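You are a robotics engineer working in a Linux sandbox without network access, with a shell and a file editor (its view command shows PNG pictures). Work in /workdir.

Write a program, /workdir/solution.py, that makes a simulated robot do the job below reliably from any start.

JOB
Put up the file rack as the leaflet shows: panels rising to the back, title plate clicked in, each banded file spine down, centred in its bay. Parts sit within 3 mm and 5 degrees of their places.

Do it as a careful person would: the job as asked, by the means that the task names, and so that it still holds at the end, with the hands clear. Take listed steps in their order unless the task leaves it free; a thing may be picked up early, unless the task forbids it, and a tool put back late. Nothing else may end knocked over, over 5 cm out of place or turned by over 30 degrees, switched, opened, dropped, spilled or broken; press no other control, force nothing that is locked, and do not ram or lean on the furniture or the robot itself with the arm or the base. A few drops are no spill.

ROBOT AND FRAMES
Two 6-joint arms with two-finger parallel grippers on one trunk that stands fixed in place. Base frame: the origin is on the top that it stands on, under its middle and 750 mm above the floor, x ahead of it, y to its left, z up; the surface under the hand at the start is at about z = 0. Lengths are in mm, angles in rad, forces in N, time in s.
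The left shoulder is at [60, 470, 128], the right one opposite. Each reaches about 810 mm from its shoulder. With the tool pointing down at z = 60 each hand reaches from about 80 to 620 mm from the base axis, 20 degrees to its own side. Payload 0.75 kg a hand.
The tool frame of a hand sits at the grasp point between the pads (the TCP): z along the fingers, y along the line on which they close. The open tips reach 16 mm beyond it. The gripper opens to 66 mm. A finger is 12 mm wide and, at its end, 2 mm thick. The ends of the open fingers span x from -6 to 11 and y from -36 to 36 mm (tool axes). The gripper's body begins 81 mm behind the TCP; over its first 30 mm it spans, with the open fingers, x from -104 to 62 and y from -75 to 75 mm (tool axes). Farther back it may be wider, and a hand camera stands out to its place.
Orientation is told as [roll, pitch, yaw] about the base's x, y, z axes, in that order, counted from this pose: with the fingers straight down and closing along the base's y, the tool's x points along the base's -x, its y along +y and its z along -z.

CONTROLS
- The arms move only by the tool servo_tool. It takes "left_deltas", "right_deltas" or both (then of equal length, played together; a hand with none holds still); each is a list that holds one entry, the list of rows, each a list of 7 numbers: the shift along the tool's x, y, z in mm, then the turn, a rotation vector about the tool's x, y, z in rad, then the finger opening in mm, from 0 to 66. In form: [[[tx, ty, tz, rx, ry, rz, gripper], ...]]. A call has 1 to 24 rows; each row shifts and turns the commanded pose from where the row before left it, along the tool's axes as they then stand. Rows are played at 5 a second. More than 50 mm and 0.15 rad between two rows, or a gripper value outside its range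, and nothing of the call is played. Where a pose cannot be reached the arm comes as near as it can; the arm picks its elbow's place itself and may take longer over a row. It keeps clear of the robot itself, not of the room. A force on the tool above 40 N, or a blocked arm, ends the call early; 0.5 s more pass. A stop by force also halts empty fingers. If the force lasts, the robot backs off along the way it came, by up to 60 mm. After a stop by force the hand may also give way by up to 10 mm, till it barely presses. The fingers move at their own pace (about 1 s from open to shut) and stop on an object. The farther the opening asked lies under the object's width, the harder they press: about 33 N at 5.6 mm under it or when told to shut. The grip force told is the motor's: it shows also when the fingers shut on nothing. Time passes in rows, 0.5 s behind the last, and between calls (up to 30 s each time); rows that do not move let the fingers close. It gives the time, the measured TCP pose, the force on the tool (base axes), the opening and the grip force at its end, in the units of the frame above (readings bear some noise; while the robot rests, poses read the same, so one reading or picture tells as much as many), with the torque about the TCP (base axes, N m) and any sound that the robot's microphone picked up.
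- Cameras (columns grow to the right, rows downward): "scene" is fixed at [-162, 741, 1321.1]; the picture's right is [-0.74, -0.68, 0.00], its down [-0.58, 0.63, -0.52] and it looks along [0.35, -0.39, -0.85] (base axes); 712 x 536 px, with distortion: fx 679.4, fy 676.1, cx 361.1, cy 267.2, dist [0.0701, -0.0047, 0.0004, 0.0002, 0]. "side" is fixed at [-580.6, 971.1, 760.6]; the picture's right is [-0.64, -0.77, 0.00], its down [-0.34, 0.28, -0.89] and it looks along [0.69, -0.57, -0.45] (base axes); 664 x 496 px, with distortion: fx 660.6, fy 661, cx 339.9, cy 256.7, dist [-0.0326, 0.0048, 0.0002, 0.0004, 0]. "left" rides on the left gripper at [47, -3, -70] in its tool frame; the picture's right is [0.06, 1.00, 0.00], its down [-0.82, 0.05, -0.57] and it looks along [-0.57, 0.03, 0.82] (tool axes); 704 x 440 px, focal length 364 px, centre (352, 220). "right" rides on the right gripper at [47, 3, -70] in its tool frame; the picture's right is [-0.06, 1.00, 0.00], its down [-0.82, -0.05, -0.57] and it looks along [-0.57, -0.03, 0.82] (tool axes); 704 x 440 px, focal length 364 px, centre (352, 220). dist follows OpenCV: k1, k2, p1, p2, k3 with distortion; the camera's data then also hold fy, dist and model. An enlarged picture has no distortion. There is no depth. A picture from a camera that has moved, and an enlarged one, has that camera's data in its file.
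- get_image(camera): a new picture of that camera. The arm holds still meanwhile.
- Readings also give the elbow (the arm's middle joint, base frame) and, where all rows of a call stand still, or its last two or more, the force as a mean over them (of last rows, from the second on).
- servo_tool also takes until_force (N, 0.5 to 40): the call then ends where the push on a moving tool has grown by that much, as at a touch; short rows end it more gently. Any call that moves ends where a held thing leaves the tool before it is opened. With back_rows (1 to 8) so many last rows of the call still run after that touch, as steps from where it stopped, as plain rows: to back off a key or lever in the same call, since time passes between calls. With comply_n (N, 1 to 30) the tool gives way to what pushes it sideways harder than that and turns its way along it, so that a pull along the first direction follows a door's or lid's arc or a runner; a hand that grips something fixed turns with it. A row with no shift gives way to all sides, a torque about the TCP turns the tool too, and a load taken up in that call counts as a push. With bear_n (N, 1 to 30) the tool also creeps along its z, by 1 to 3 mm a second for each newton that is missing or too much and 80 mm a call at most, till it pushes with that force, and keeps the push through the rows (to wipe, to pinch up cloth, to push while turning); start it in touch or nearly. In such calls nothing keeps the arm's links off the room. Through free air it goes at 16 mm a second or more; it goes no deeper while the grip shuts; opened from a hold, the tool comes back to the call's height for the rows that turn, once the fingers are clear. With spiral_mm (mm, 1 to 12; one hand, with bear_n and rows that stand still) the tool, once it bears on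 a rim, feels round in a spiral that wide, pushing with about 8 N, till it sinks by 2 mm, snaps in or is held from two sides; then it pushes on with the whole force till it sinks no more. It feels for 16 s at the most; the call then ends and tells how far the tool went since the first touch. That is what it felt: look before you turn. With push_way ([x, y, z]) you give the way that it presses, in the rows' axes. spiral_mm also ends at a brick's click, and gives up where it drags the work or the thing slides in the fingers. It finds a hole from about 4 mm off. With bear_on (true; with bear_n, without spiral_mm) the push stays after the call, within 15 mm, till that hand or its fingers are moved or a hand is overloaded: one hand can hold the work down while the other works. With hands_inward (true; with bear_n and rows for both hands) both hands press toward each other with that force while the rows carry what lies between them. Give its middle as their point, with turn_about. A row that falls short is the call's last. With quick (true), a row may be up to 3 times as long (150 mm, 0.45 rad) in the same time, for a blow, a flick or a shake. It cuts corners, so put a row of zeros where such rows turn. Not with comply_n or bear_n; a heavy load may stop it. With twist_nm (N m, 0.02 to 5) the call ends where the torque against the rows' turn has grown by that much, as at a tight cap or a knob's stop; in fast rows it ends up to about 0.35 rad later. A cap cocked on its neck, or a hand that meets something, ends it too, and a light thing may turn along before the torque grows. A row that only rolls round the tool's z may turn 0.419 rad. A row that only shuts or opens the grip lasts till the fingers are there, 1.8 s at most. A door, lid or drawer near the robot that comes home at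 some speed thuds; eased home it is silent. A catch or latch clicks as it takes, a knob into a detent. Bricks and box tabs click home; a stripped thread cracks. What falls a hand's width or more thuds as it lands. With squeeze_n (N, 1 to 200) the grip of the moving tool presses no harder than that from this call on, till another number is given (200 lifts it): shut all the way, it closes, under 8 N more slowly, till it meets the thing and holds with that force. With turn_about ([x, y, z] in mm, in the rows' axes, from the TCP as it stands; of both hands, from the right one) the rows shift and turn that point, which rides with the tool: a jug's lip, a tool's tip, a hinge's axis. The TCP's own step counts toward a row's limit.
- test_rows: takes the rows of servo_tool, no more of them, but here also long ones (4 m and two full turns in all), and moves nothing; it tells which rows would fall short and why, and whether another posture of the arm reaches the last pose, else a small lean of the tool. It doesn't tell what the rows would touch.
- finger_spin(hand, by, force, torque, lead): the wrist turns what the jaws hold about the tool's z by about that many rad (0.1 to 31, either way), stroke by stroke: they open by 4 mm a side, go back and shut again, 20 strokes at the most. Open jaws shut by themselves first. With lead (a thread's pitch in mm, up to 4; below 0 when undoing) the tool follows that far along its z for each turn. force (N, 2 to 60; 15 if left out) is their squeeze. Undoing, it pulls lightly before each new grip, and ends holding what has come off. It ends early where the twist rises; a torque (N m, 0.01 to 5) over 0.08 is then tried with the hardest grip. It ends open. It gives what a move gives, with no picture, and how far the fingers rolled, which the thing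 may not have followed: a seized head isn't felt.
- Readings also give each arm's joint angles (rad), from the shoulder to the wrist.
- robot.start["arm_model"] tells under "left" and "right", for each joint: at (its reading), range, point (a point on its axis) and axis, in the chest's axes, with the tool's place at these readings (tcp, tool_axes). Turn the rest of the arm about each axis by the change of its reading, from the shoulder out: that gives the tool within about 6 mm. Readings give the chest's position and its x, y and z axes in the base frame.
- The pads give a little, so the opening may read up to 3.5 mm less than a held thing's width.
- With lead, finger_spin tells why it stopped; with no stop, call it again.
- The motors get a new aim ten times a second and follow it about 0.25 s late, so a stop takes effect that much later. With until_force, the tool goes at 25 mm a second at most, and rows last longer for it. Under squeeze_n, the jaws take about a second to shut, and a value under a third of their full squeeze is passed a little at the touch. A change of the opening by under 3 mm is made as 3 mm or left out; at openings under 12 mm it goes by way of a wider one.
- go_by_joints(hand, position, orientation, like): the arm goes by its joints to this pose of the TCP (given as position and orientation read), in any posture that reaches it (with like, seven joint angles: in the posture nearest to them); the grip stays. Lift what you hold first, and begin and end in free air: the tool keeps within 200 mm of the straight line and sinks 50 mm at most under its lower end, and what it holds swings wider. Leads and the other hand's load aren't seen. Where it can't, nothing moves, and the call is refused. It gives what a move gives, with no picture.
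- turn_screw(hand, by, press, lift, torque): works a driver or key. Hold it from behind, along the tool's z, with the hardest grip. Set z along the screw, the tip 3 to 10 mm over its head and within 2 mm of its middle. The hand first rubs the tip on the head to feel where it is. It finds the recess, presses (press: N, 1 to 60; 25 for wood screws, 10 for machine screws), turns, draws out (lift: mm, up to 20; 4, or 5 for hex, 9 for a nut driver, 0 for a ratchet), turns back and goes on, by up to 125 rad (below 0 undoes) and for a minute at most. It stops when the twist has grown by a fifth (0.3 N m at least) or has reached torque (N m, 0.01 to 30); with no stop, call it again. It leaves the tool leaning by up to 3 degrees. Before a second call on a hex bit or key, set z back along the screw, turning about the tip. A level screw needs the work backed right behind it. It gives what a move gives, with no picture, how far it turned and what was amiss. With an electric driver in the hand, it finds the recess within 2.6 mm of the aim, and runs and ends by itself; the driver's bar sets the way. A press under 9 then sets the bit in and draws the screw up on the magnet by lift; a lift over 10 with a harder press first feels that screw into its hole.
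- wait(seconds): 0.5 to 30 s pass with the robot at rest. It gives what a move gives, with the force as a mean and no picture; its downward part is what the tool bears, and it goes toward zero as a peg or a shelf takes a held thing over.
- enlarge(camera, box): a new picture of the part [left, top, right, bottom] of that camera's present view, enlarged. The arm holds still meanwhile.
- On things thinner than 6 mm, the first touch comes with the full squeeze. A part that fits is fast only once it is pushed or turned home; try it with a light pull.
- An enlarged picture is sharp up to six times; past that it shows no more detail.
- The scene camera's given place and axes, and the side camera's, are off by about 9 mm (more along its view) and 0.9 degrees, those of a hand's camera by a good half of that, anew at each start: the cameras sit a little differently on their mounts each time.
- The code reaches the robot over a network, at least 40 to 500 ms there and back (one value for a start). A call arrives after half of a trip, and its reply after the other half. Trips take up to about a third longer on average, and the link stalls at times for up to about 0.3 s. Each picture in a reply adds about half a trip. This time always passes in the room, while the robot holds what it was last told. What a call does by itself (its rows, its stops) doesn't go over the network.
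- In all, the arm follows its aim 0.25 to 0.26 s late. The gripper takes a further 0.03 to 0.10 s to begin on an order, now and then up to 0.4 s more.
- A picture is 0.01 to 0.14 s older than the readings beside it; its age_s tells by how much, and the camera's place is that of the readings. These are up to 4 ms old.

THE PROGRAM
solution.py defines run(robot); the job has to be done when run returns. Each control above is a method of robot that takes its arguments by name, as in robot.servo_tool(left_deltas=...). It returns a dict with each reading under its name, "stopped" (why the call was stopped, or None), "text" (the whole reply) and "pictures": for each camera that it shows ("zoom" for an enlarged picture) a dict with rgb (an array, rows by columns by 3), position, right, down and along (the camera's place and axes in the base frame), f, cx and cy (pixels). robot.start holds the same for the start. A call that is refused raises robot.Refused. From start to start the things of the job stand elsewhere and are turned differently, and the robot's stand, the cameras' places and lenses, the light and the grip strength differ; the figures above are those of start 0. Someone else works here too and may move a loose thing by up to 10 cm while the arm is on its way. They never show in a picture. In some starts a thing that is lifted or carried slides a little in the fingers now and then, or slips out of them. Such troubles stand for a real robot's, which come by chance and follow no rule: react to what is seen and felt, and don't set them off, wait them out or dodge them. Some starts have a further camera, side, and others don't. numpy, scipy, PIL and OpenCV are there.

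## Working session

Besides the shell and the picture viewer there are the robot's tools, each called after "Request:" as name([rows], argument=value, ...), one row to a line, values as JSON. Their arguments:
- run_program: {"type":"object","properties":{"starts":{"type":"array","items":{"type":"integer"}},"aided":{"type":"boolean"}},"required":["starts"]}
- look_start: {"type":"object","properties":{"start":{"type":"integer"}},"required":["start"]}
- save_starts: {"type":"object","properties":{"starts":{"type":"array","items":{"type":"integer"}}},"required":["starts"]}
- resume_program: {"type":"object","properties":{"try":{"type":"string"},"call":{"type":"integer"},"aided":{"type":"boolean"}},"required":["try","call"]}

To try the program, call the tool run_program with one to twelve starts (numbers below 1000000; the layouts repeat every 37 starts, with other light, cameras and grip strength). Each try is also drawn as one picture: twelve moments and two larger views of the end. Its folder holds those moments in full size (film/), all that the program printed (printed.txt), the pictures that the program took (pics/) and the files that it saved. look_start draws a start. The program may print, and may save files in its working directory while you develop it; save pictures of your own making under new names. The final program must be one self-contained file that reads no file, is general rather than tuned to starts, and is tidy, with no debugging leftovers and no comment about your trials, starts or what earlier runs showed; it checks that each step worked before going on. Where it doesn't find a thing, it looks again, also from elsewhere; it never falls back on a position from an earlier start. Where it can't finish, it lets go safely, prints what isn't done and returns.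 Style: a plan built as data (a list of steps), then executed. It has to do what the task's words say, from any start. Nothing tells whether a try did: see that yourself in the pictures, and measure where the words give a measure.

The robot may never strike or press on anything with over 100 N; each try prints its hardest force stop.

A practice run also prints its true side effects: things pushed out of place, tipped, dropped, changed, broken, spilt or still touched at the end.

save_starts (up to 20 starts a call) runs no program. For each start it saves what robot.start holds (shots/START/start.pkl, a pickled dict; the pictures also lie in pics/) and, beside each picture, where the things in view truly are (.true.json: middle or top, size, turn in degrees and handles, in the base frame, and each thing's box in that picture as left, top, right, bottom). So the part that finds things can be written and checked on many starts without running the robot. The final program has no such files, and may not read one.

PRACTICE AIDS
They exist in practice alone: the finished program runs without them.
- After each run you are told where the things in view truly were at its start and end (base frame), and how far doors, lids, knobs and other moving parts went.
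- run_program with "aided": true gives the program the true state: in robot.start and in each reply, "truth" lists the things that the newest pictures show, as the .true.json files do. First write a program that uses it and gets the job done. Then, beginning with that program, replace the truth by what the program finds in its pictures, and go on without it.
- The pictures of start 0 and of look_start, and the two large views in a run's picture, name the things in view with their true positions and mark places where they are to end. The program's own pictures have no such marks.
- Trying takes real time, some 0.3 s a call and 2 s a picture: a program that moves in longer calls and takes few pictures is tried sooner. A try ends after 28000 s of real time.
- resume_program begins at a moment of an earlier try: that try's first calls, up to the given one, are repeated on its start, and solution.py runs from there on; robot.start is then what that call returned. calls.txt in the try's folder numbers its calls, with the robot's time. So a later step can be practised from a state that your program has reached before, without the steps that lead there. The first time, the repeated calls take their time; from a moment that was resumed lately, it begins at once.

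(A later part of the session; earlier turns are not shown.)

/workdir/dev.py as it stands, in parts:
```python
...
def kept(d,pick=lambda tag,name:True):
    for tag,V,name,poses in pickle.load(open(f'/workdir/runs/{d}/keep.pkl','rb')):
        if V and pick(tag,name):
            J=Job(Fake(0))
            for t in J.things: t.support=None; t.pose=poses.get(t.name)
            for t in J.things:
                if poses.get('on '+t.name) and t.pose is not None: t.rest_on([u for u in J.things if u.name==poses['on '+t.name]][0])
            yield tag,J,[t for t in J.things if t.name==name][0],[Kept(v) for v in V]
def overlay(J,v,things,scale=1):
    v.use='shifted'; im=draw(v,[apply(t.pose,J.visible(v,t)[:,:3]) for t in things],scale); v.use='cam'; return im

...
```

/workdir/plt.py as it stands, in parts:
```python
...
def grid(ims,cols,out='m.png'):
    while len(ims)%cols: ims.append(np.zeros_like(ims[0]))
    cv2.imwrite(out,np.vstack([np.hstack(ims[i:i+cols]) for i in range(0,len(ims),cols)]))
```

```bash
cd /workdir; cat src/x_dev.py dev.py t9.py t10.py t11.py t1.py; nproc
```

```text
# ---- development helpers
import pickle,time
np.set_printoptions(precision=2,suppress=True,linewidth=200)
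class Rec:
    def __init__(s,robot): s._r=robot; s.start=STATE['start'] if STATE else robot.start; s.Refused=robot.Refused; s.log=[]; s.truth={}; s._t(robot.start); s.n=STATE["n"] if STATE else 0
    def _t(s,r):
        for t in r.get('truth',[]): s.truth[t['name']]=t
    def __getattr__(s,name):
        def f(**k):
            r=getattr(s._r,name)(**k); s._t(r); s.n+=1
            s.log.append(dict(n=s.n,name=name,args=k,r={a:b for a,b in r.items() if a!='pictures'}))
            ex=[l for l in r['text'].split('\n') if not l.startswith(('left_','right_','time','chest','left joints','right joints','taken','stops so far')) and 'f, cx' not in l]
            if ex and name!='test_rows': print('   #%d'%s.n,ex)
            return r
        return f
    def save(s): pickle.dump(s.log,open('log.pkl','wb'))
    def tr(s,*names):
        for n,t in s.truth.items():
            if any(n.startswith(x) for x in names): print('   TRUE',n,t['centre'],t.get('yaw'),t.get('tilt'),t.get('foot_top_z'))
    def T(s,name):
        t=[t for n,t in s.truth.items() if n.startswith(name)][0]; return flat_pose(*t['centre'][:2],(t['yaw']+90)*DEG)
def fmt(T):
    return '%s %s'%(T[:3,3].round(1),np.degrees(Rotation.from_matrix(T[:3,:3]@DOWN[:3,:3]).as_euler('xyz')).round(1))
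def fv(v): return '%s %s'%(np.round(v[:3],2),np.degrees(v[3:]).round(2))
DRIVES=[]
KEEP=[]
TN={'170':'tallest rack','150':'tall rack','130':'medium rack','110':'low rack','90 ':'lowest rack','tit':'title','bas':'slotted'}
def true_of(rb,part):
    key=TN.get(part.name[:3],part.name.split()[0]+' banded'); return [t for n,t in rb.truth.items() if n.startswith(key)][0]
def NOTE(tag,J,part,shares,views):
    rb=J.robot; s='  %s %s'%(tag,part.name[:6])
    if shares: s+=' sh %.2f/%.2f'%(shares.get(J.base,0),shares.get(part,0))
    if getattr(rb,'truth',0):
        t=true_of(rb,part); c=apply(part.pose,(0,0,part.height/2)); b=np.array(true_of(rb,J.base)['centre'])*[1,1,0]
        if part is J.base: s+=' err %s'%((c-b)[:2].round(1))
        else: s+=' err %s'%((c-J.base.pose[:3,3])-(t['centre']-b)).round(1)+' t%d'%t['tilt']
        if part.support is J.base: s+=' lean '+''.join(str(int(true_of(rb,p)['tilt'])) for p in J.panels if p.support is J.base)
    if tag=='watch': s+=' fault '+fv(J.fault(part))
    print(s)
    KEEP.append((tag,[dict(rgb=v.rgb.astype(np.uint8),f=v.f,centre=v.centre,size=v.size,cam=v.pose,shifted=v.pose,mask=np.packbits(v.free),others=v.others and [(T,S.points) for T,S in v.others]) for v in views],part.name,{**{t.name:t.pose for t in J.things},**{'on '+t.name:t.support.name for t in J.things if t.support}}))

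STATE=None; STATES={}
def STEP(J,name,attempt):
    if STATE and name==STATE['name'] and attempt<STATE['attempt']: return True
    print('==',name,attempt,J.robot.n,max(J.left.reply['time'],J.right.reply['time']),round(time.process_time()))
    st={k:v for k,v in J.robot.start.items() if k!='truth'}
    st['pictures']={k:{**p,'rgb':np.shape(p['rgb'])} for k,p in st['pictures'].items()}
    STATES[J.robot.n]=pickle.dumps(dict(n=J.robot.n,name=name,attempt=attempt,start=st,truth=J.robot.truth,
        things={t.name:(t.support and t.support.name,t.local,t.stored) for t in J.things},first=J.first_place,unknown=[(T,S.points) for T,S in J.unknown],
        arms={a.side:{**{k:v for k,v in vars(a).items() if k not in('robot','load','reply')},'load':a.load and a.load.name,'reply':{'time':a.reply['time']}} for a in (J.left,J.right)}))
def RESUMED(J,plan):
    if not STATE: return plan
    by={t.name:t for t in J.things}; J.robot.truth.update(STATE['truth'])
    for n,(s,l,st) in STATE['things'].items(): by[n].support,by[n].local,by[n].stored=by.get(s),l,st
    J.first_place=STATE['first']; J.unknown=[(T,Solid(P)) for T,P in STATE['unknown']]
    for a in (J.left,J.right): vars(a).update(STATE['arms'][a.side]); a.load=by.get(a.load)
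    names=[n for n,_ in plan]; plan=plan[names.index(STATE['name']):]
    if STATE.get('until'): plan=plan[:[n for n,_ in plan].index(STATE['until'])]
    return plan
_run=run
def run(robot):
    import sys,traceback
    out=sys.stdout; sys.stdout=open('dev.txt','w',buffering=1)
    try: _run(robot)
    except Exception: traceback.print_exc(file=sys.stdout); print('Could not: CRASH')
    finally:
        sys.stdout=out; pickle.dump(KEEP,open('keep.pkl','wb')); pickle.dump(STATES,open('states.pkl','wb'))
        print(''.join([l[:130].rstrip()+'\n' for l in open('dev.txt') if l.startswith(('Could','The rack'))][:7]))
import glob,pickle,json,os
src=''.join(open(f).read() for f in sorted(glob.glob('/workdir/src/[a-x]*.py')))
exec(compile(src,'src','exec'))
class Fake:
    Refused=RuntimeError
    def __init__(s,n): s.start=pickle.load(open(f'/workdir/shots/{n}/start.pkl','rb'))
import time
def dataset(d):
    st,V,tr=pickle.load(open(f'/workdir/runs/{d}/views.pkl','rb'))
    rb=Fake(0); rb.start=st; A={s:Arm(rb,s) for s in ('left','right')}; out=[]
    for tag,side,gap,p in V:
        A[side].gap=gap; v=View(p,A[side]); v.tag=tag; out.append(v)
    return A,out,tr
def draw(v,items,scale=1,mask=False):
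    im=np.ascontiguousarray(v.rgb.astype(np.uint8)[...,::-1])
    if mask: im[v.free==0]//=2
    im=cv2.resize(im,None,fx=scale,fy=scale,interpolation=cv2.INTER_CUBIC)
    for k,P in enumerate(items):
        for u in (v.project(apply(inv(v.pose),P))+.5)*scale-.5:
            if abs(u).max()<5000: cv2.circle(im,(int(u[0]*16),int(u[1]*16)),12,[(0,255,0),(255,0,255),(255,255,0),(0,0,255),(0,255,255)][k%5],-1,cv2.LINE_AA,4)
    return im
from plt import grid
def calibrated(d):
    A,V,tr=dataset(d); f=f'/workdir/runs/{d}/cal.pkl'; base=make_base()
    if not os.path.exists(f):
        for a in A.values(): calibrate_mount(a,[v for v in V if v.arm is a])
        c=tr['slotted rack base']['centre']; Z=[]
        for v in V:
            if v.tag in('base','find'):
                sh,P,e=sight_base(v,base,flat_pose(c[0]+10,c[1]-20,0),72); print(round(sh,2),end=' ')
                if sh>.75: Z.append((v,P,e))
        B,sh=calibrate_joints(Z); print(sh,B[:2,3]-c[:2])
        pickle.dump((B,[(a.offset,a.mount) for a in A.values()]),open(f,'wb'))
    base.pose,Q=pickle.load(open(f,'rb'))
    for a,(o,m) in zip(A.values(),Q): a.offset,a.mount=o,m
    for v in V: v.free=v.beside_fingers()
    return A,V,tr,base
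DS=['011_start20','011_start26','011_start32','011_start1','011_start23']
class Sim(Fake):
    """kinematic stand-in: follows rows exactly"""
    def __init__(s,n):
        Fake.__init__(s,n); s.arms={k:Arm(s,k) for k in ('left','right')}; s.rows=0
    def servo_tool(s,**k):
        r={'stopped':None,'text':''}
        for side,a in s.arms.items():
            for row in k.get(side+'_deltas',[[]])[0]:
                a.aim=a.aim@to_pose(row[:6]); a.gap=row[6]; s.rows+=1; q=a.ik(a.aim)
                a.angles=np.clip(a.angles,q+a.lag_terms(q,np.ones(6))@a.lag,q+a.lag_terms(q,-np.ones(6))@a.lag)
            q=a.angles; r[side+'_joint angles']=np.insert(q*(1 if side=='right' else a.MIRROR),2,0); r[side+'_position']=a.fk(q)[:3,3]; r[side+'_finger_gap']=a.gap; r[side+'_force']=[0,0,0]
        return r
def truth(s):
    T={}
    for f in glob.glob(f'/workdir/shots/{s}/pics/*.true.json'):
        for t in json.load(open(f))['things']: T[t['name']]=t
    return T
def tpose(T,name,z=0):
    t=[t for n,t in T.items() if n.startswith(name)][0]; return flat_pose(*t['centre'][:2],(t['yaw']+90)*DEG)@shift(z=z)
STARTS=sorted(map(int,os.listdir('/workdir/shots')))
class Loose(View):
    def __init__(s,d): s.__dict__.update(d); s.images={'free':s.mask}
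    pose=property(lambda s:s.__dict__.get('shifted',s.cam))
def keep(d): return [(k[0],[Loose(v) for v in k[1]],*k[2:]) for k in pickle.load(open(f'/workdir/runs/{d}/keep.pkl','rb'))]
class Kept(View):
    def __init__(s,d):
        s.__dict__.update(d); s.free=np.unpackbits(d['mask'])[:s.size.prod()].reshape(s.size[::-1]); s.maps={}
        s.others=[(T,Solid(P)) for T,P in d['others']]; s.angles=to_vector(s.cam); s.use="cam"; s.error=np.eye(4)
    pose=property(lambda s:getattr(s,s.use)@s.error)
def kept(d,pick=lambda tag,name:True):
    for tag,V,name,poses in pickle.load(open(f'/workdir/runs/{d}/keep.pkl','rb')):
        if V and pick(tag,name):
            J=Job(Fake(0))
            for t in J.things: t.support=None; t.pose=poses.get(t.name)
            for t in J.things:
                if poses.get('on '+t.name) and t.pose is not None: t.rest_on([u for u in J.things if u.name==poses['on '+t.name]][0])
            yield tag,J,[t for t in J.things if t.name==name][0],[Kept(v) for v in V]
def overlay(J,v,things,scale=1):
    v.use='shifted'; im=draw(v,[apply(t.pose,J.visible(v,t)[:,:3]) for t in things],scale); v.use='cam'; return im

from PIL import Image
def pics(run):
    out=[]
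    for f in sorted(glob.glob(f'/workdir/runs/{run}/pics/*.png')):
        if '000_' in f: continue
        d=json.load(open(f[:-3]+'json')); d['rgb']=np.array(Image.open(f).convert('RGB')); d['side']='left' if 'left' in f[-12:] else 'right'; d['file']=f; out.append(d)
    return out
def replay(run):
    n=int(run.split('start')[1]); rb=Fake(n); rb.truth=truth(n); J=Job(rb); it=iter(pics(run))
    def look(arm,*a):
        d=next(it); assert d['side']==arm.side; return View(d,arm)
    J.look=look; J.rest=lambda a:0
    return J
from dev import *
import dev,sys
dev.NOTE=lambda *a:0
def cases(run,pat):
    lines=[l for l in open(f'runs/{run}/dev.txt') if re.match(r'  watch (%s)'%pat,l)]
    for l,(tag,J,part,V) in zip(lines,kept(run,lambda tag,name: tag=='watch' and re.match(pat,name))):
        err=np.array(re.search(r'err \[([^\]]*)\]',l).group(1).split(),float)
        true=apply(part.pose,(0,0,part.height/2))-J.base.pose[:3,3]-err
        if 'lean' in l: yield J,part,V,true,err,l
if __name__=='__main__':
  E=[]
  for run in sys.argv[1:]:
    for J,part,V,true,e0,l in cases(run,r'\d|title'):
        J.views_of=lambda p:V
        sh=[]
        m=J.measure_rack
        def mr(*a): r=m(*a); sh.append(r[part]); return r
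        J.measure_rack=mr
        w=J.watch; got=[]
        def ww(*a):
            try: return w(*a)
            finally: got.append(apply(part.pose,(0,0,part.height/2))-J.base.pose[:3,3]-true)
        J.watch=ww
        try: f=J.check_plate(part); res=''
        except Trouble as t: res=str(t)
        print(run[4:],part.name[:3],'old',e0,re.search(r'sh \S+',l).group(0),re.search(r' t\d',l).group(0),'new',got[0].round(1),'%.2f'%sh[0],res); E.append([e0,got[0]])
  E=np.array(E); print(E.std(0),abs(E).max(0))
from t9 import *
RUNS=('026_start38','026_start40','026_start100')
CASES=[(run,)+c for run in RUNS for k,c in enumerate(cases(run,'yellow|purple|orange|blue')) if k%2==0]
def run_all(name,cam=(1.2,.3),riders=SETTLED,free=STANDING,pick=lambda V:V,sel=None,show=False,reaches=(6,4,3,2,1.5),twice=1,straight=True):
    out=[];sh=[]
    for run,J,part,V,true,e0,l in CASES:
        saved=[(t,t.local) for t in J.things]; e=part.edges
        for v in V: v.error=np.eye(4)
        if straight:
            for p in J.panels+[J.title]: p.local=p.home
        J.seat(part)
        if sel: part.edges=e[sel(e)]
        sp=dev.spreads
        dev.spreads=lambda a,b: sp(*cam) if (a,b)==(1.2,.3) else sp(a,b)
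        F={J.base:ON_DESK,**({} if riders is None else dict.fromkeys([p for p in J.riders(J.base) if p is not part],riders)),part:free}
        J.measure(pick(V),{J.base:ON_DESK})
        for _ in range(twice): r=J.measure(pick(V),F,reaches)
        sh.append([r[part],r[J.base]])
        dev.spreads=sp
        out.append((apply(part.pose,(0,0,part.height/2))-J.base.pose[:3,3]-true)[:2]); part.edges=e
        for t,l in saved: t.local=l
    out=np.array(out); R=np.array([c[0] for c in CASES])
    print('%-16s'%name,'mean',*[out[R==r].mean(0).round(1) for r in RUNS],'rms',np.sqrt((out**2).mean(0)),'max',abs(out).max(0),'share',np.mean(sh,0).round(2),flush=True)
    if show: print(out.T.round(1))
if __name__=='__main__':
    run_all('now',show=True)
    run_all('twice',twice=3)
    run_all('cam3',cam=(3,.7))
    run_all('cam6',cam=(6,1.5))
    run_all('cam6 twice',cam=(6,1.5),twice=2)
    run_all('norider',cam=(3,.7),riders=None)
    run_all('low',cam=(3,.7),sel=lambda e:e[:,2]<150)
    run_all('upright',cam=(3,.7),free=STANDING*[1,1,1,0,1,1])
    run_all('tight',cam=(3,.7),riders=SETTLED*.3)
from dev import *
import dev,sys
dev.NOTE=lambda *a:0
def held(run,pat):
    lines=[l for l in open(f'runs/{run}/dev.txt') if re.match(r'  watch (%s)'%pat,l)]
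    for l,(tag,J,part,V) in zip(lines,kept(run,lambda tag,name: tag=='watch' and re.match(pat,name))):
        err=np.array(re.search(r'err \[([^\]]*)\]',l).group(1).split(),float)
        true=apply(part.pose,(0,0,part.height/2))-J.base.pose[:3,3]-err
        if 'lean' not in l: yield J,part,V,true,err,l
if __name__=='__main__':
  rng=np.random.default_rng(0)
  for run in sys.argv[2:]:
    for J,part,V,true,e0,l in held(run,sys.argv[1]):
        saved=[(t,t.local) for t in J.things]; P=part.pose; row=[]
        d=np.r_[rng.uniform(-12,12),rng.uniform(-3,3),rng.uniform(-12,12),rng.normal()*.4*DEG,rng.uniform(-8,8)*DEG,rng.normal()*.5*DEG]
        for spans,n in (((24,24,0,0,16*DEG),1),((24,24,4,0,16*DEG),1),((24,24,0,0,16*DEG),2)):
            for t,x in saved: t.local=x
            for v in V: v.error=np.eye(4)
            part.pose=P@shift(z=part.height)@to_pose(d)@shift(z=-part.height)
            t0=time.time(); J.measure(V,{J.base:ON_DESK})
            for k in range(n):
                J.follow_up(V,part,spans if k==0 else (8,8,4,0,4*DEG)); r=J.measure_rack(V,{part:IN_HAND})
            row.append('%s %.2f %.0fs'%((apply(part.pose,(0,0,part.height/2))-J.base.pose[:3,3]-true).round(1),r[part],time.time()-t0))
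        print(run[9:],part.name[:3],e0,re.search(r'sh \S+',l).group(0),' | '.join(row),flush=True)
from dev import *
ims=[]
for run,tg,nm,ks in (('026_start38','watch','yellow',(3,)),('026_start40','watch','yellow',(0,))):
  L=[x for x in kept(run,lambda tag,name: tag==tg and nm in name)]
  for k in ks:
    tag,J,part,V=L[k]
    ims+=[overlay(J,v,[part,J.base]+J.panels,1.4) for v in V]
grid(ims,2)
2
```

```bash
cd /workdir; ls runs | tail -30; for s in 101 102; do echo ---- $s; sed -n '/fetch the yellow/,$p' runs/028_start$s/dev.txt | grep -v '#' | cut -c1-190 | head -70; done
```

```text
023_start11
023_start18
023_start20
023_start26
023_start3
024_start38
024_start40
024_start48
024_start55
024_start57
024_start63
025_start38
025_start48
025_start55
025_start63
026_start100
026_start38
026_start40
026_start55
026_start57
026_start63
027_start55
028_start101
028_start102
028_start103
028_start104
028_start105
028_start38
028_start55
028_start57
---- 101
== fetch the yellow file 0 248 448.8 49
  hover [0.96 0.87 0.76] yellow sh 0.00/0.96 err [-1.4 -1.9  0.5] t0
    stand [4.35 1.44 2.47] [ 0.08 -1.17  0.08]
== put in the yellow file 0 273 514.1 57
  hover [1.   0.7  1.   0.85] yellow sh 0.00/1.00 err [4.4 1.  1.4] t0
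  post base sh 0.88/0.88 err [ 1.7 -1. ]
  watch yellow sh 0.93/0.87 err [ 2.1  0.3 -1.3] t1 fault [15.14  1.2  37.22] [ 0.75 -0.01  0.43]
    down [-1.24  0.44 -0.95] [-0.17  0.42  0.12]
  watch yellow sh 0.96/0.94 err [ 1.2 -0.6 -0.5] t0 lean 00000 fault [-0.77  0.77 -0.03] [ 0.21  0.   -0.12]
    down [-1.11 -1.06  0.07] [-0.16  0.56 -0.01]
  watch yellow sh 0.95/0.90 err [ 1.7 -0.1 -0.5] t1 lean 00000 fault [-0.13 -0.76  0.  ] [-0.07  0.   -0.31]
  watch yellow sh 0.95/0.93 err [ 0.5 -0.1 -0.5] t0 lean 00000 fault [-0.23 -1.5  -0.04] [ 0.36  0.   -0.19]
== fetch the purple file 0 317 582.2 64
  hover [0.87 0.71] purple sh 0.00/0.87 err [-5.4  1.2 -0.8] t0
    stand [2.65 0.61 1.26] [ 0.11 -0.56 -0.17]
== put in the purple file 0 338 639.0 70
  hover [0.83 0.84 0.73] purple sh 0.00/0.83 err [ 4.  -2.4 -1.1] t0
  post base sh 0.97/0.97 err [ 1.8 -1.2]
  watch purple sh 0.96/0.90 err [ 0.3 -0.7  1. ] t1 fault [19.2   2.13 42.49] [ 0.47  0.61 -0.3 ]
    down [-1.79 -0.09  1.08] [-0.52  0.58 -0.03]
  watch purple sh 0.96/0.99 err [ 0.8 -0.2 -0.5] t0 lean 00000 fault [-0.26  0.16 -0.03] [0.05 0.   0.12]
  watch purple sh 0.96/0.98 err [ 0.4 -0.1 -0.5] t0 lean 00000 fault [-0.19 -0.42 -0.03] [0.33 0.   0.07]
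== fetch the orange file 0 377 699.6 75
  hover [0.89 0.62] orange sh 0.00/0.89 err [ 3.8 -1.5  1.1] t0
    stand [6.33 0.18 3.07] [-0.02 -1.48  0.09]
== put in the orange file 0 399 759.1 82
  hover [1.   0.62] orange sh 0.00/1.00 err [3.9 9.9 1.3] t0
  post base sh 0.99/0.99 err [ 1.6 -1. ]
  watch orange sh 0.95/0.95 err [0.1 0.7 0.8] t0 fault [ 8.58  3.1  39.33] [ 0.35  0.21 -0.19]
  watch orange sh 0.97/0.85 err [0.9 0.8 1. ] t1 fault [-0.23  2.13 20.51] [ 0.61 -0.21 -0.29]
    down [-0.13 -0.52 -0.56] [-0.31  0.07 -0.18]
  watch orange sh 0.69/0.96 err [ 1.4 -0.1 -0.5] t1 lean 00000 fault [-1.02 -1.47 -0.01] [-0.04  0.    0.31]
Could not put in the orange file: the orange file or the base is not where it should be.
== put in the orange file 1 437 817.1 87
  post base sh 0.95/0.95 err [ 1.2 -1.6]
  watch orange sh 0.97/0.86 err [ 1.8  0.4 -1.2] t1 fault [-1.51 -2.8  42.29] [-0.38  0.22  0.3 ]
    down [-1.58 -0.31  0.4 ] [-0.19  0.32 -0.1 ]
  watch orange sh 0.97/0.97 err [ 1.   0.2 -0.5] t0 lean 00000 fault [-0.84  0.94 -0.  ] [ 0.19  0.   -0.03]
    down [-1.05 -0.47  0.03] [-0.29  0.22 -0.27]
  watch orange sh 0.97/0.97 err [ 1.5  0.  -0.5] t1 lean 00000 fault [-0.94 -0.53 -0.  ] [-0.3   0.01 -0.3 ]
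    down [-1.14 -1.08 -0.04] [-0.31  0.37 -0.13]
  watch orange sh 0.88/0.85 err [ 2.8 -0.1 -0.5] t1 lean 00000 fault [-0.01 -2.76  0.  ] [-0.56  0.   -1.03]
    down [-1.12 -0.66 -0.14] [-0.25  0.23 -0.12]
  watch orange sh 0.73/0.87 err [ 3.4  1.8 -0.5] t0 lean 00000 fault [ 0.85 -1.38 -0.02] [-0.19  0.   -0.04]
  watch orange sh 0.72/0.98 err [ 6.5  0.4 -0.5] t0 lean 00000 fault [-0.5  -5.53 -0.01] [0.07 0.   0.78]
Could not put in the orange file: the orange file does not stand in the middle of its bay.
== put in the orange file 2 491 882.4 94
  post base sh 0.65/0.65 err [-1.9 -3.1]
  POST base sh 0.90/0.90 err [ 3.8 -2.2]
  watch orange sh 0.98/0.98 err [ 0.   0.9 -0.3] t0 fault [-0.12  0.98  0.22] [0.28 0.2  0.54]
  post base sh 0.95/0.95 err [ 1.8 -1.8]
  watch orange sh 0.82/0.75 err [3.6 0.5 0.1] t0 fault [ 2.55 -1.57 21.55] [ 0.33 -0.14 -0.35]
Could not put in the orange file: the orange file or the base is not where it should be.
== put in the orange file 3 516 923.3 101
  post base sh 0.99/0.99 err [ 1.  -1.6]
  watch orange sh 0.99/0.98 err [1.2 0.9 0.2] t1 fault [ 0.94 -1.22 58.68] [ 1.04 -0.57  0.57]
    down [-1.5  -1.46  1.41] [-0.31  0.44  0.08]
  watch orange sh 0.98/0.98 err [ 0.9 -0.7 -0.5] t1 lean 00000 fault [-0.66  0.06 -0.  ] [-0.03  0.   -0.24]
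  watch orange sh 0.98/0.97 err [ 0.7 -0.5 -0.5] t0 lean 00000 fault [-0.47 -0.69 -0.02] [ 0.34  0.   -0.19]
== fetch the blue file 0 541 953.2 104
  hover [0.78] blue f sh 0.00/0.78 err [-2.7 -0.1 -2.6] t0
    stand [ 4.14  0.16 -0.86] [-0.12 -0.7  -0.14]
== put in the blue file 0 564 1009.5 108
  hover [0.84] blue f sh 0.00/0.84 err [ 6.   0.4 -0.8] t0
  post base sh 0.97/0.97 err [ 1.  -1.1]
  watch blue f sh 0.97/0.97 err [ 0.7 -0.1  0.7] t1 fault [17.87  3.76 43.16] [ 0.92  0.51 -0.34]
    down [-2.75 -0.5   0.92] [-0.13  0.7   0.12]
  watch blue f sh 0.66/0.88 err [-0.8  0.4 -0.5] t0 lean 00000 fault [-1.81  0.72  0.  ] [-0.37  0.    0.08]
Could not put in the blue file: the blue file or the base is not where it should be.
== put in the blue file 1 597 1061.9 112
---- 102
== fetch the yellow file 0 266 463.8 52
  hover [1.   0.91 0.78] yellow sh 0.00/1.00 err [ 0.5 -2.1 -0. ] t0
    stand [10.4  -0.57 16.26] [-0.1  -2.6  -0.18]
== put in the yellow file 0 293 529.5 58
  hover [1.] yellow sh 0.00/1.00 err [ 0.5  9.9 -1. ] t0
  post base sh 0.99/0.99 err [-2.4  1.6]
  watch yellow sh 0.88/0.84 err [ 6.   0.4 -3.7] t0 fault [ 8.79 -6.16 30.77] [-0.03 -0.38 -0.31]
  watch yellow sh 0.89/0.84 err [ 5.9  0.  -4.3] t0 fault [-0.37  1.07 18.18] [0.52 0.06 0.14]
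    down [-0.47  0.15 -3.83] [-0.01  0.09  0.12]
  watch yellow sh 0.90/0.91 err [ 2.5 -0.2 -0.5] t0 lean 00000 fault [-0.53  3.48  0.  ] [-0.22  0.   -0.55]
    down [-1.   -0.9  -0.08] [-0.26  0.05  0.04]
  watch yellow sh 0.88/0.96 err [ 3.1 -0.7 -0.5] t0 lean 00000 fault [-1.08 -1.12  0.02] [-0.11  0.   -0.13]
    down [-1.41 -1.36  0.22] [-0.31  0.5  -0.  ]
  watch yellow sh 0.89/0.97 err [ 3.3  0.  -0.5] t0 lean 00000 fault [-0.42 -1.27  0.  ] [-0.4   0.   -0.21]
    down [-0.88  0.5  -0.17] [-0.07  0.1  -0.28]
  watch yellow sh 0.71/0.87 err [ 4.  -0.7 -0.5] t0 lean 00000 fault [-1.17 -1.03  0.01] [-0.15  0.    0.85]
  watch yellow sh 0.72/0.89 err [ 4.3 -0.4 -0.5] t0 lean 00000 fault [-0.77 -0.29  0.01] [-0.11 -0.    0.08]
== fetch the purple file 0 360 620.9 69
  hover [0.85 0.89] purple sh 0.00/0.85 err [ 2.5 -3.9 -0.9] t0
    stand [3.74 1.15 2.9 ] [ 0.16 -1.11 -0.06]
== put in the purple file 0 385 681.9 75
  hover [0.84] purple sh 0.00/0.84 err [ 3.   3.5 -1.2] t0
  post base sh 0.93/0.93 err [-1.8  1.5]
  watch purple sh 0.82/0.83 err [-4.3 -8.6  9.5] t0 fault [ 5.78  4.22 45.03] [ 0.12 -0.06 -1.08]
  watch purple sh 0.88/0.79 err [ 1.1 -0.3  2.5] t0 fault [ 7.89 -5.24 14.04] [-0.07 -0.19 -0.26]
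    down [-2.08 -1.89  1.66] [-0.33  0.69  0.27]
  watch purple sh 0.92/0.79 err [ 2.4 -0.9 -0.5] t0 lean 00000 fault [-0.67 -3.36 -0.01] [0.17 0.   0.54]
    down [-0.86 -0.85  0.21] [-0.21  0.28 -0.09]
  watch purple sh 0.82/0.76 err [ 2.5 -0.7 -0.5] t0 lean 00000 fault [-0.39 -0.52  0.  ] [-0.07  0.   -0.26]
  watch purple sh 0.88/0.75 err [ 3.4 -0.7 -0.5] t0 lean 00000 fault [-0.41 -0.45  0.01] [-0.07  0.   -0.37]
== fetch the orange file 0 437 757.2 84
  hover [1.   0.94] orange sh 0.00/1.00 err [ 2.9 -4.3 -0.3] t0
    stand [ 2.9  -1.    2.99] [-0.13 -0.95 -0.1 ]
== put in the orange file 0 458 812.4 90
  hover [1.] orange sh 0.00/1.00 err [ 2.3  2.9 -1.2] t0
  post base sh 1.00/1.00 err [-2.7  1.8]
  watch orange sh 0.88/0.80 err [ 5.8 -1.  -4.9] t0 fault [14.86 -6.03 33.59] [-0.09 -0.17 -0.24]
  watch orange sh 0.86/0.77 err [ 6.9 -0.8 -7.8] t0 fault [ 0.16 -0.93 16.67] [-0.28 -0.47  0.37]
    down [-0.21  0.76 -3.48] [-0.    0.03 -0.16]
  watch orange sh 0.91/0.83 err [ 4.8 -1.1 -3.5] t0 lean 00000 fault [-0.03  2.22 -0.01] [ 0.04  0.   -0.38]
    down [-1.01  0.87 -3.09] [-0.03  0.13 -0.26]
  watch orange sh 0.86/0.86 err [ 4.  -1.2 -0.5] t0 lean 00000 fault [-1.18  2.05  0.01] [-0.14 -0.   -1.1 ]
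    down [-2.14 -0.78 -1.24] [-0.23  0.4   0.09]
  watch orange sh 0.88/0.77 err [ 2.7 -0.1 -0.5] t0 lean 00000 fault [-0.14  0.27 -0.  ] [0.12 0.   0.05]
  watch orange sh 0.76/0.71 err [ 2.2 -0.5 -0.5] t0 lean 00000 fault [-0.47  1.77 -0.01] [-0.07  0.    0.04]
Could not put in the orange file: the orange file or the base is not where it should be.
== put in the orange file 1 517 893.4 100
  post base sh 0.87/0.87 err [-1.6  1.3]
  watch orange sh 0.98/0.99 err [ 1.6 -0.3  0. ] t0 fault [-0.26  2.36  0.54] [ 0.45 -0.03  0.84]
  post base sh 0.98/0.98 err [-1.9  1.8]
  watch orange sh 0.86/0.85 err [ 4.6  0.2 -6.1] t1 fault [ 2.11 -2.59 15.44] [ 0.68 -0.17  0.48]
    down [ 0.1  -0.72 -4.08] [-0.29  0.05 -0.08]
  watch orange sh 0.86/0.81 err [ 2.9 -0.7 -0.5] t0 lean 00000 fault [-0.71  2.15 -0.01] [-0.09 -0.   -0.76]
    down [-0.18 -0.62  0.05] [-0.13  0.11  0.09]
  watch orange sh 0.86/0.86 err [ 3.7  0.4 -0.5] t0 lean 00000 fault [ 0.41 -0.7   0.01] [-0.22 -0.   -0.19]
    down [-0.36  0.5  -0.15] [-0.17  0.26  0.02]
  watch orange sh 0.86/0.78 err [ 3.4 -0.3 -0.5] t0 lean 00000 fault [-0.25  0.65  0.  ] [ 0.07 -0.    0.17]
  watch orange sh 0.76/0.80 err [ 2.8 -0.3 -0.5] t0 lean 00000 fault [-0.25  1.21  0.01] [ 0.12 -0.   -0.02]
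== fetch the blue file 0 583 975.9 108
  hover [0.96] blue f sh 0.00/0.96 err [-5.3 -4.5 -0.3] t0
    stand [ 4.9  -1.71  7.31] [-0.36 -1.48  0.01]
== put in the blue file 0 608 1034.8 114
  hover [0.89] blue f sh 0.00/0.89 err [ 3.6 -5.2 -1.2] t0
  post base sh 0.73/0.73 err [-6.4  2. ]
  POST base sh 0.95/0.95 err [-2.4  2.1]
  watch blue f sh 0.88/0.87 err [ 6.1 -0.6  1.4] t0 fault [22.98 -5.44 39.93] [ 0.08 -0.    0.17]
    down [-1.71 -0.38  1.32] [-0.19  0.55 -0.06]
  watch blue f sh 0.85/0.86 err [ 6.6 -0.7 -0.5] t0 lean 00000 fault [-1.04 -0.59  0.03] [ 0.1  -0.   -0.01]
  watch blue f sh 0.78/0.87 err [ 5.8 -0.7 -0.5] t0 lean 00000 fault [-0.92  0.22  0.03] [-0.05 -0.   -0.21]
== clear the hands 0 643 1087.5 120
```

```bash
cd /workdir; cat > t1.py <<'E'
from dev import *
import sys
ims=[]
for run,tg,nm,ks in (('028_start102','watch','yellow',(0,3)),):
  L=[x for x in kept(run,lambda tag,name: tag==tg and nm in name)]
  for k in ks:
    tag,J,part,V=L[k]
    ims+=[overlay(J,v,[part,J.base]+J.panels,1.2) for v in V]
grid(ims,2)
E
python t1.py; cat plt.py
```

```text
import numpy as np, cv2
COL=[(200,0,0),(0,0,220),(0,150,0),(0,150,200),(150,0,150),(0,0,0)]
def panel(series,title='',W=300,H=220,line=False):
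    im=np.full((H,W,3),255,np.uint8)
    X=np.concatenate([s[0] for s in series]);Y=np.concatenate([s[1] for s in series])
    x0,x1,y0,y1=X.min(),X.max()+1e-9,Y.min(),Y.max()+1e-9
    P=lambda x,y:(int(10+(x-x0)/(x1-x0)*(W-20)),int(H-10-(y-y0)/(y1-y0)*(H-35)))
    cv2.line(im,P(x0,0),P(x1,0),(200,)*3);cv2.line(im,P(0,y0),P(0,y1),(200,)*3)
    for k,(x,y) in enumerate(series):
        for i in range(len(x)):
            cv2.circle(im,P(x[i],y[i]),2,COL[k%6],-1)
            if line and i: cv2.line(im,P(x[i-1],y[i-1]),P(x[i],y[i]),COL[k%6])
    cv2.putText(im,'%s x%.3g..%.3g y%.3g..%.3g'%(title,x0,x1,y0,y1),(3,14),0,.4,(0,0,0));cv2.rectangle(im,(0,0),(W-1,H-1),(0,0,0))
    return im
def grid(ims,cols,out='m.png'):
    while len(ims)%cols: ims.append(np.zeros_like(ims[0]))
    cv2.imwrite(out,np.vstack([np.hstack(ims[i:i+cols]) for i in range(0,len(ims),cols)]))
```

View /workdir/m.png

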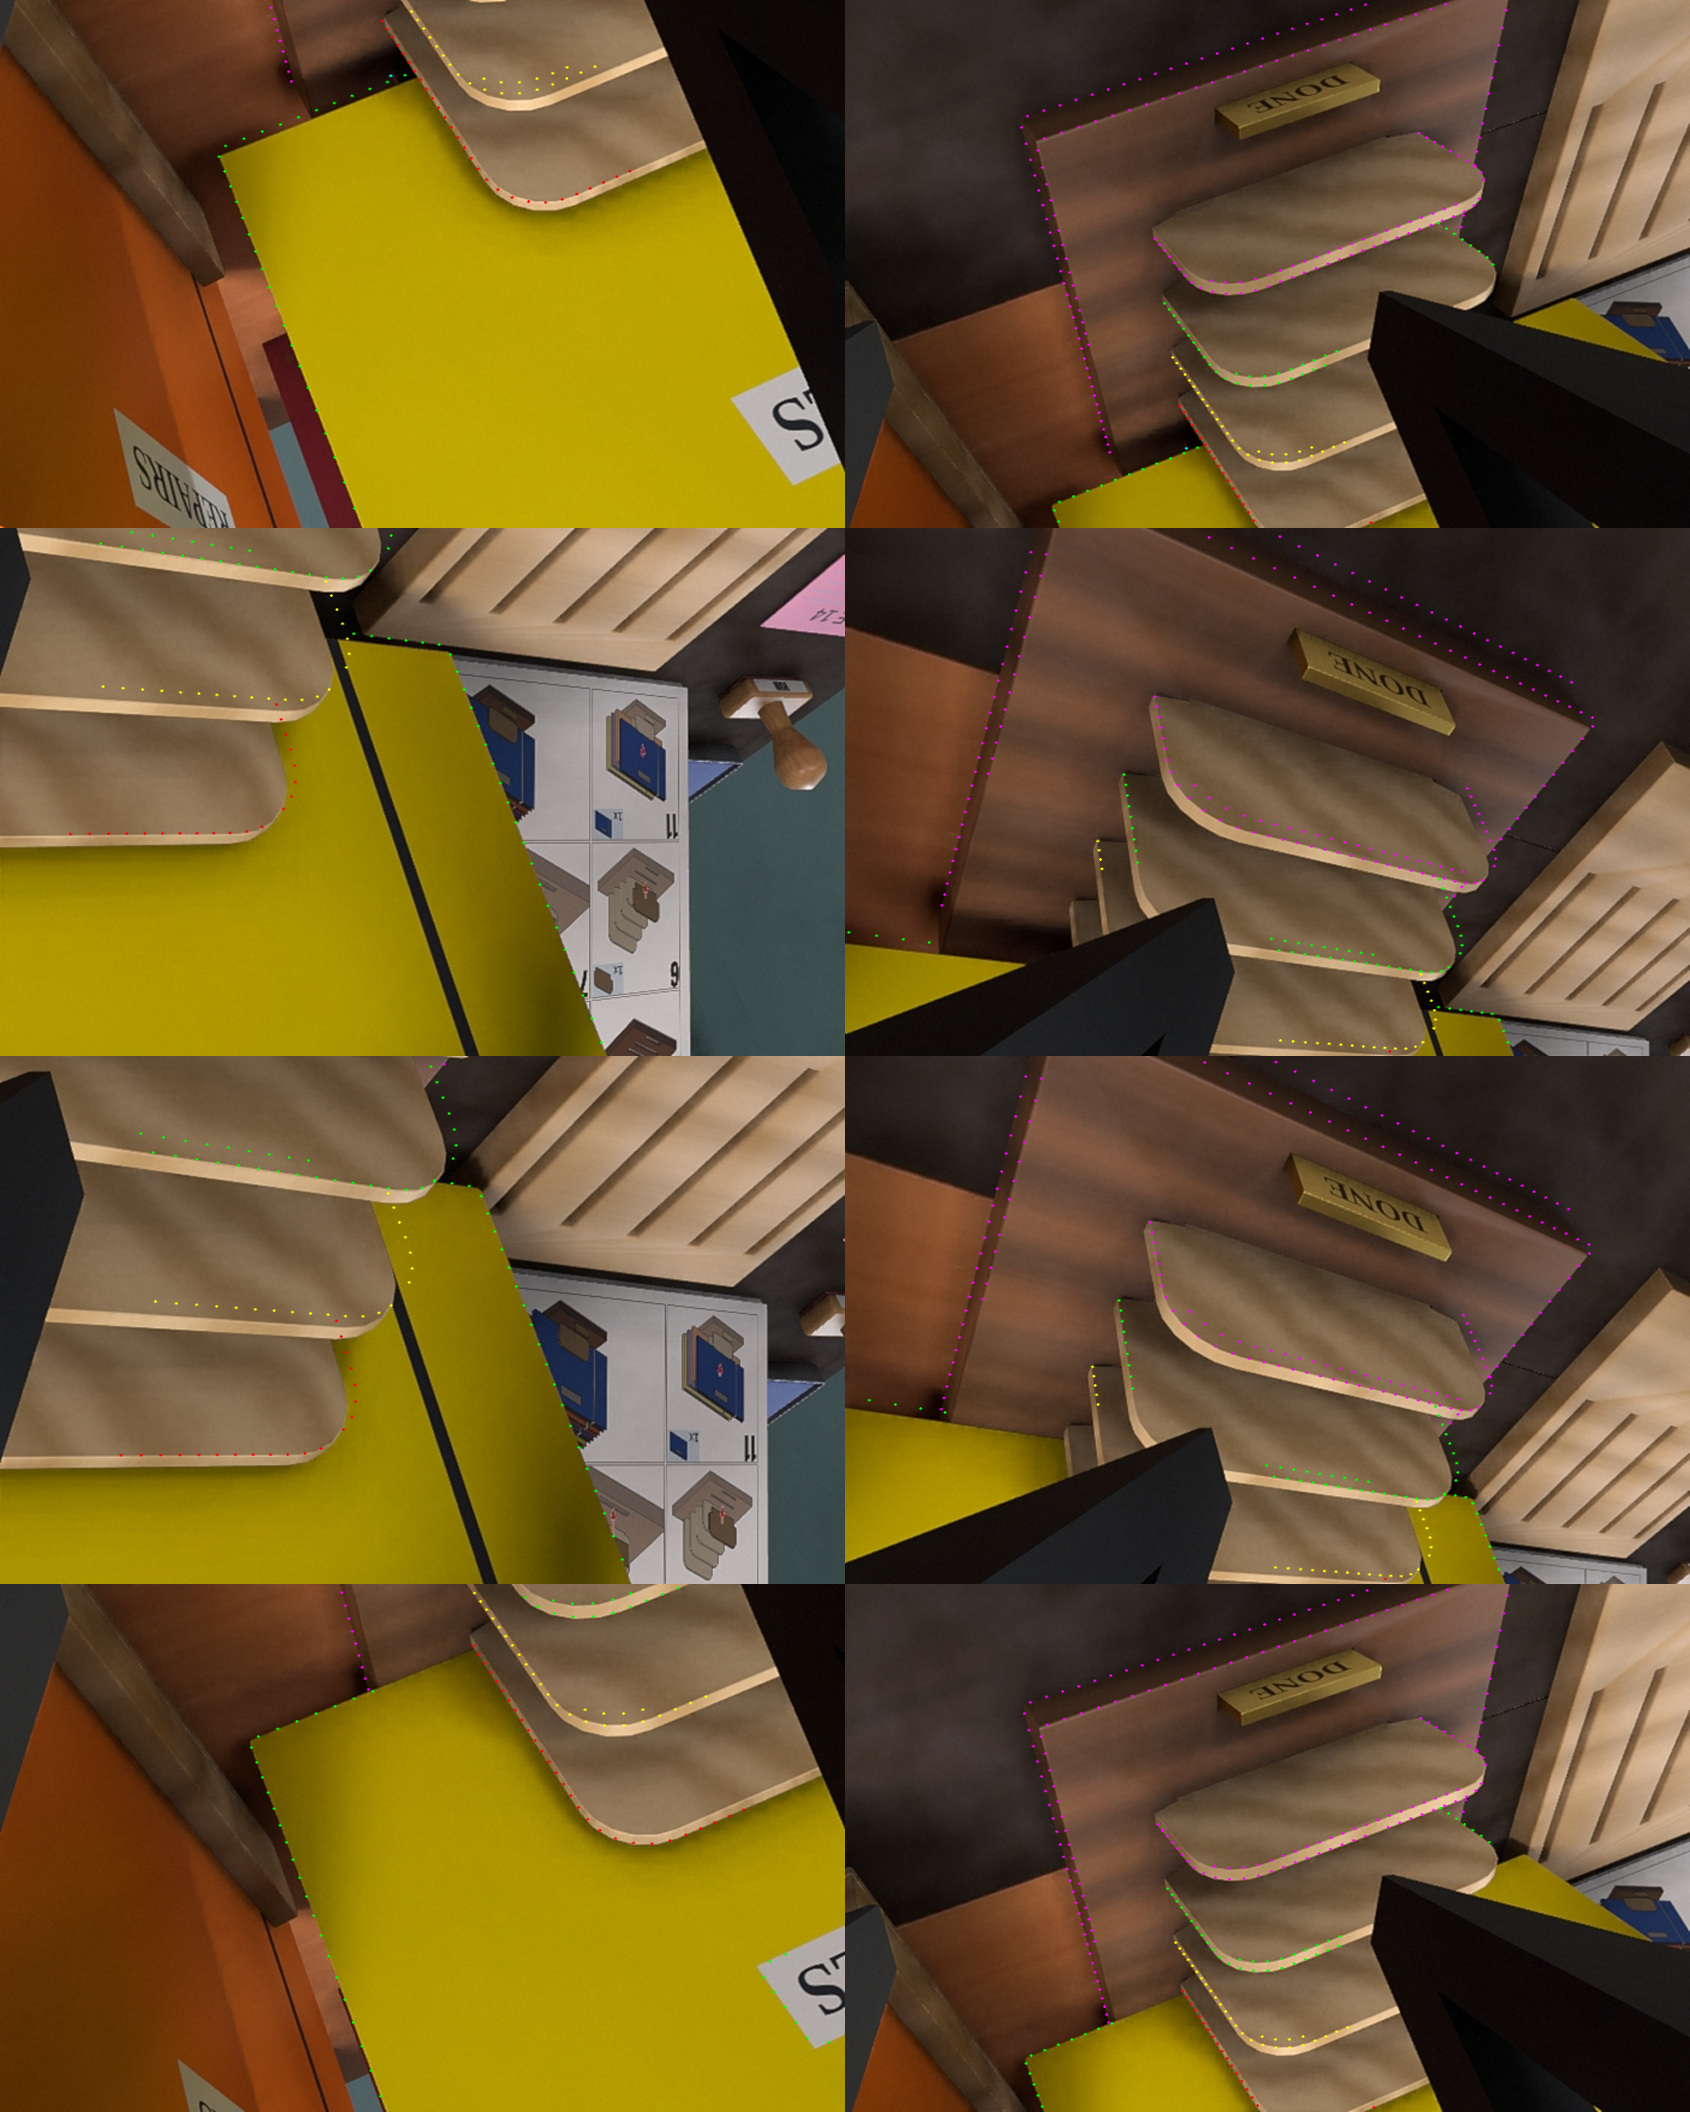

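```bash
cd /workdir; ls runs/028_start102/pics | head -12; ls runs/028_start102/pics | wc -l; cat runs/028_start102/pics/$(ls runs/028_start102/pics | grep zoom | grep json | head -1); du -sh runs; df -h . | tail -1; for s in 102 104; do sed -n '/put in the 170/,/put in the 150/p' runs/028_start$s/dev.txt | grep -v '#' | cut -c1-190 | head -30; done
```

```text
000_left.json
000_left.png
000_right.json
000_right.png
000_scene.json
000_scene.png
000_side.json
000_side.png
003_left.json
003_left.png
004_left.json
004_left.png
402
{"position": [106.4, 73.5, 311.3], "right": [-0.2764, 0.897, 0.345], "down": [0.6329, -0.1003, 0.7677], "along": [0.7232, 0.4305, -0.54], "f": 800.6, "cx": 301.4, "cy": 55.0, "age_s": 0.031}4.8G	runs
/dev/vda        252G  6.4G   75G   8% /
== put in the 170 mm panel 0 70 143.3 24
  hover [1.] 170 mm sh 0.00/1.00 err [-2.7 -1.2  0.1] t4
  post base sh 0.99/0.99 err [-0.6  1.4]
  watch 170 mm sh 0.99/0.94 err [ 5.   3.1 -2. ] t4 fault [-6.02  6.16 49.03] [-0.54 -4.31 -0.21]
    enter [ 4.14  0.48 22.78] [ 5.16  2.03 17.16] [ 5.16  2.03 17.16]
    in [ 1.31 10.8  16.26]
  watch 170 mm sh 0.99/0.46 err [-5.6 -6.  -6.6] t5 lean 5 fault [-1.23 -5.52  0.4 ] [ 3.79 -1.43 -0.12]
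Could not put in the 170 mm panel: the 170 mm panel or the base is not where it should be.
== put in the 170 mm panel 1 100 190.5 26
  post base sh 0.86/0.86 err [-0.6  1.2]
  watch 170 mm sh 0.98/0.98 err [ 0.1 -0.2  1.1] t5 fault [-6.62  0.29  8.13] [-1.21 -5.79 -0.48]
  post base sh 0.99/0.99 err [-0.5  1.2]
  post base sh 0.98/0.98 err [-0.6  1.3]
  watch 170 mm sh 0.97/0.98 err [1.1 0.8 0.7] t4 fault [-2.8   2.16 51.67] [ 0.16 -3.71  0.09]
    enter [ 3.61 -0.35 23.15] [ 3.32  0.58 15.81] [ 3.32  0.58 15.81]
    in [-0.09  2.14  0.9 ]
  watch 170 mm sh 0.99/0.98 err [ 0.7 -0.5  0.7] t3 lean 3 fault [ 0.36 -3.3   0.68] [ 2.23 -0.14 -0.01]
== make room for the files 0 130 231.8 28
== put in the 150 mm panel 0 130 231.8 28
== put in the 170 mm panel 0 67 142.3 22
  hover [0.97] 170 mm sh 0.00/0.97 err [ 3.6 -0.2 -0.3] t4
  post base sh 0.99/0.99 err [ 0.9 -3.2]
  watch 170 mm sh 0.98/0.91 err [ 4.3  3.1 -2.7] t3 fault [-4.81  3.35 48.32] [-0.16 -3.74  0.13]
    enter [ 4.58 -0.45 23.07] [ 5.12  0.95 17.25] [ 5.12  0.95 17.25]
    in [ 1.53  9.16 16.5 ]
  watch 170 mm sh 0.98/0.34 err [-61.2  -0.6   7.3] t45 lean 45 fault [-0.01 -3.22  0.26] [ 2.21  0.84 -0.04]
Could not put in the 170 mm panel: the 170 mm panel or the base is not where it should be.
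== put in the 170 mm panel 1 99 196.3 25
  post base sh 0.85/0.85 err [ 1.  -3.1]
  watch 170 mm sh 0.96/0.41 err [-51.9  -7.2  27.9] t45 fault [ 6.65  6.04 20.91] [-4.69  3.57 -0.45]
  found 170 mm sh 0.00/0.43 err [-136.7  292.9   10.2] t45
  found 170 mm sh 0.00/0.51 err [-130.9  289.1   -7.6] t45
Could not put in the 170 mm panel: the 170 mm panel is not to be found.
== put in the 170 mm panel 2 118 229.4 28
  post base sh 0.85/0.85 err [ 1.1 -3. ]
  watch 170 mm sh 0.89/0.47 err [-49.1  -9.8  28. ] t45 fault [ 9.06  8.91 20.97] [-3.93  7.47 -0.04]
  found 170 mm sh 0.00/0.47 err [-134.5  290.9    7.2] t45
  found 170 mm sh 0.00/0.49 err [-134.   289.5    2.4] t45
Could not put in the 170 mm panel: the 170 mm panel is not to be found.
== put in the 170 mm panel 3 136 259.6 32
  post base sh 0.85/0.85 err [ 0.9 -3. ]
  watch 170 mm sh 0.96/0.43 err [-53.2  -7.4  27.3] t45 fault [ 6.88  4.76 20.3 ] [-3.47  3.11 -0.79]
  found 170 mm sh 0.00/0.55 err [-131.2  300.2   -5.7] t45
  found 170 mm sh 0.00/0.53 err [-130.2  300.3   -7.7] t45
Could not put in the 170 mm panel: the 170 mm panel is not to be found.
Not done: put in the 170 mm panel; make room for the files; put in the 150 mm panel; put in the 130 mm panel; put in the 110 mm panel; put in the 90 mm panel; put in the title plate; click t
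```

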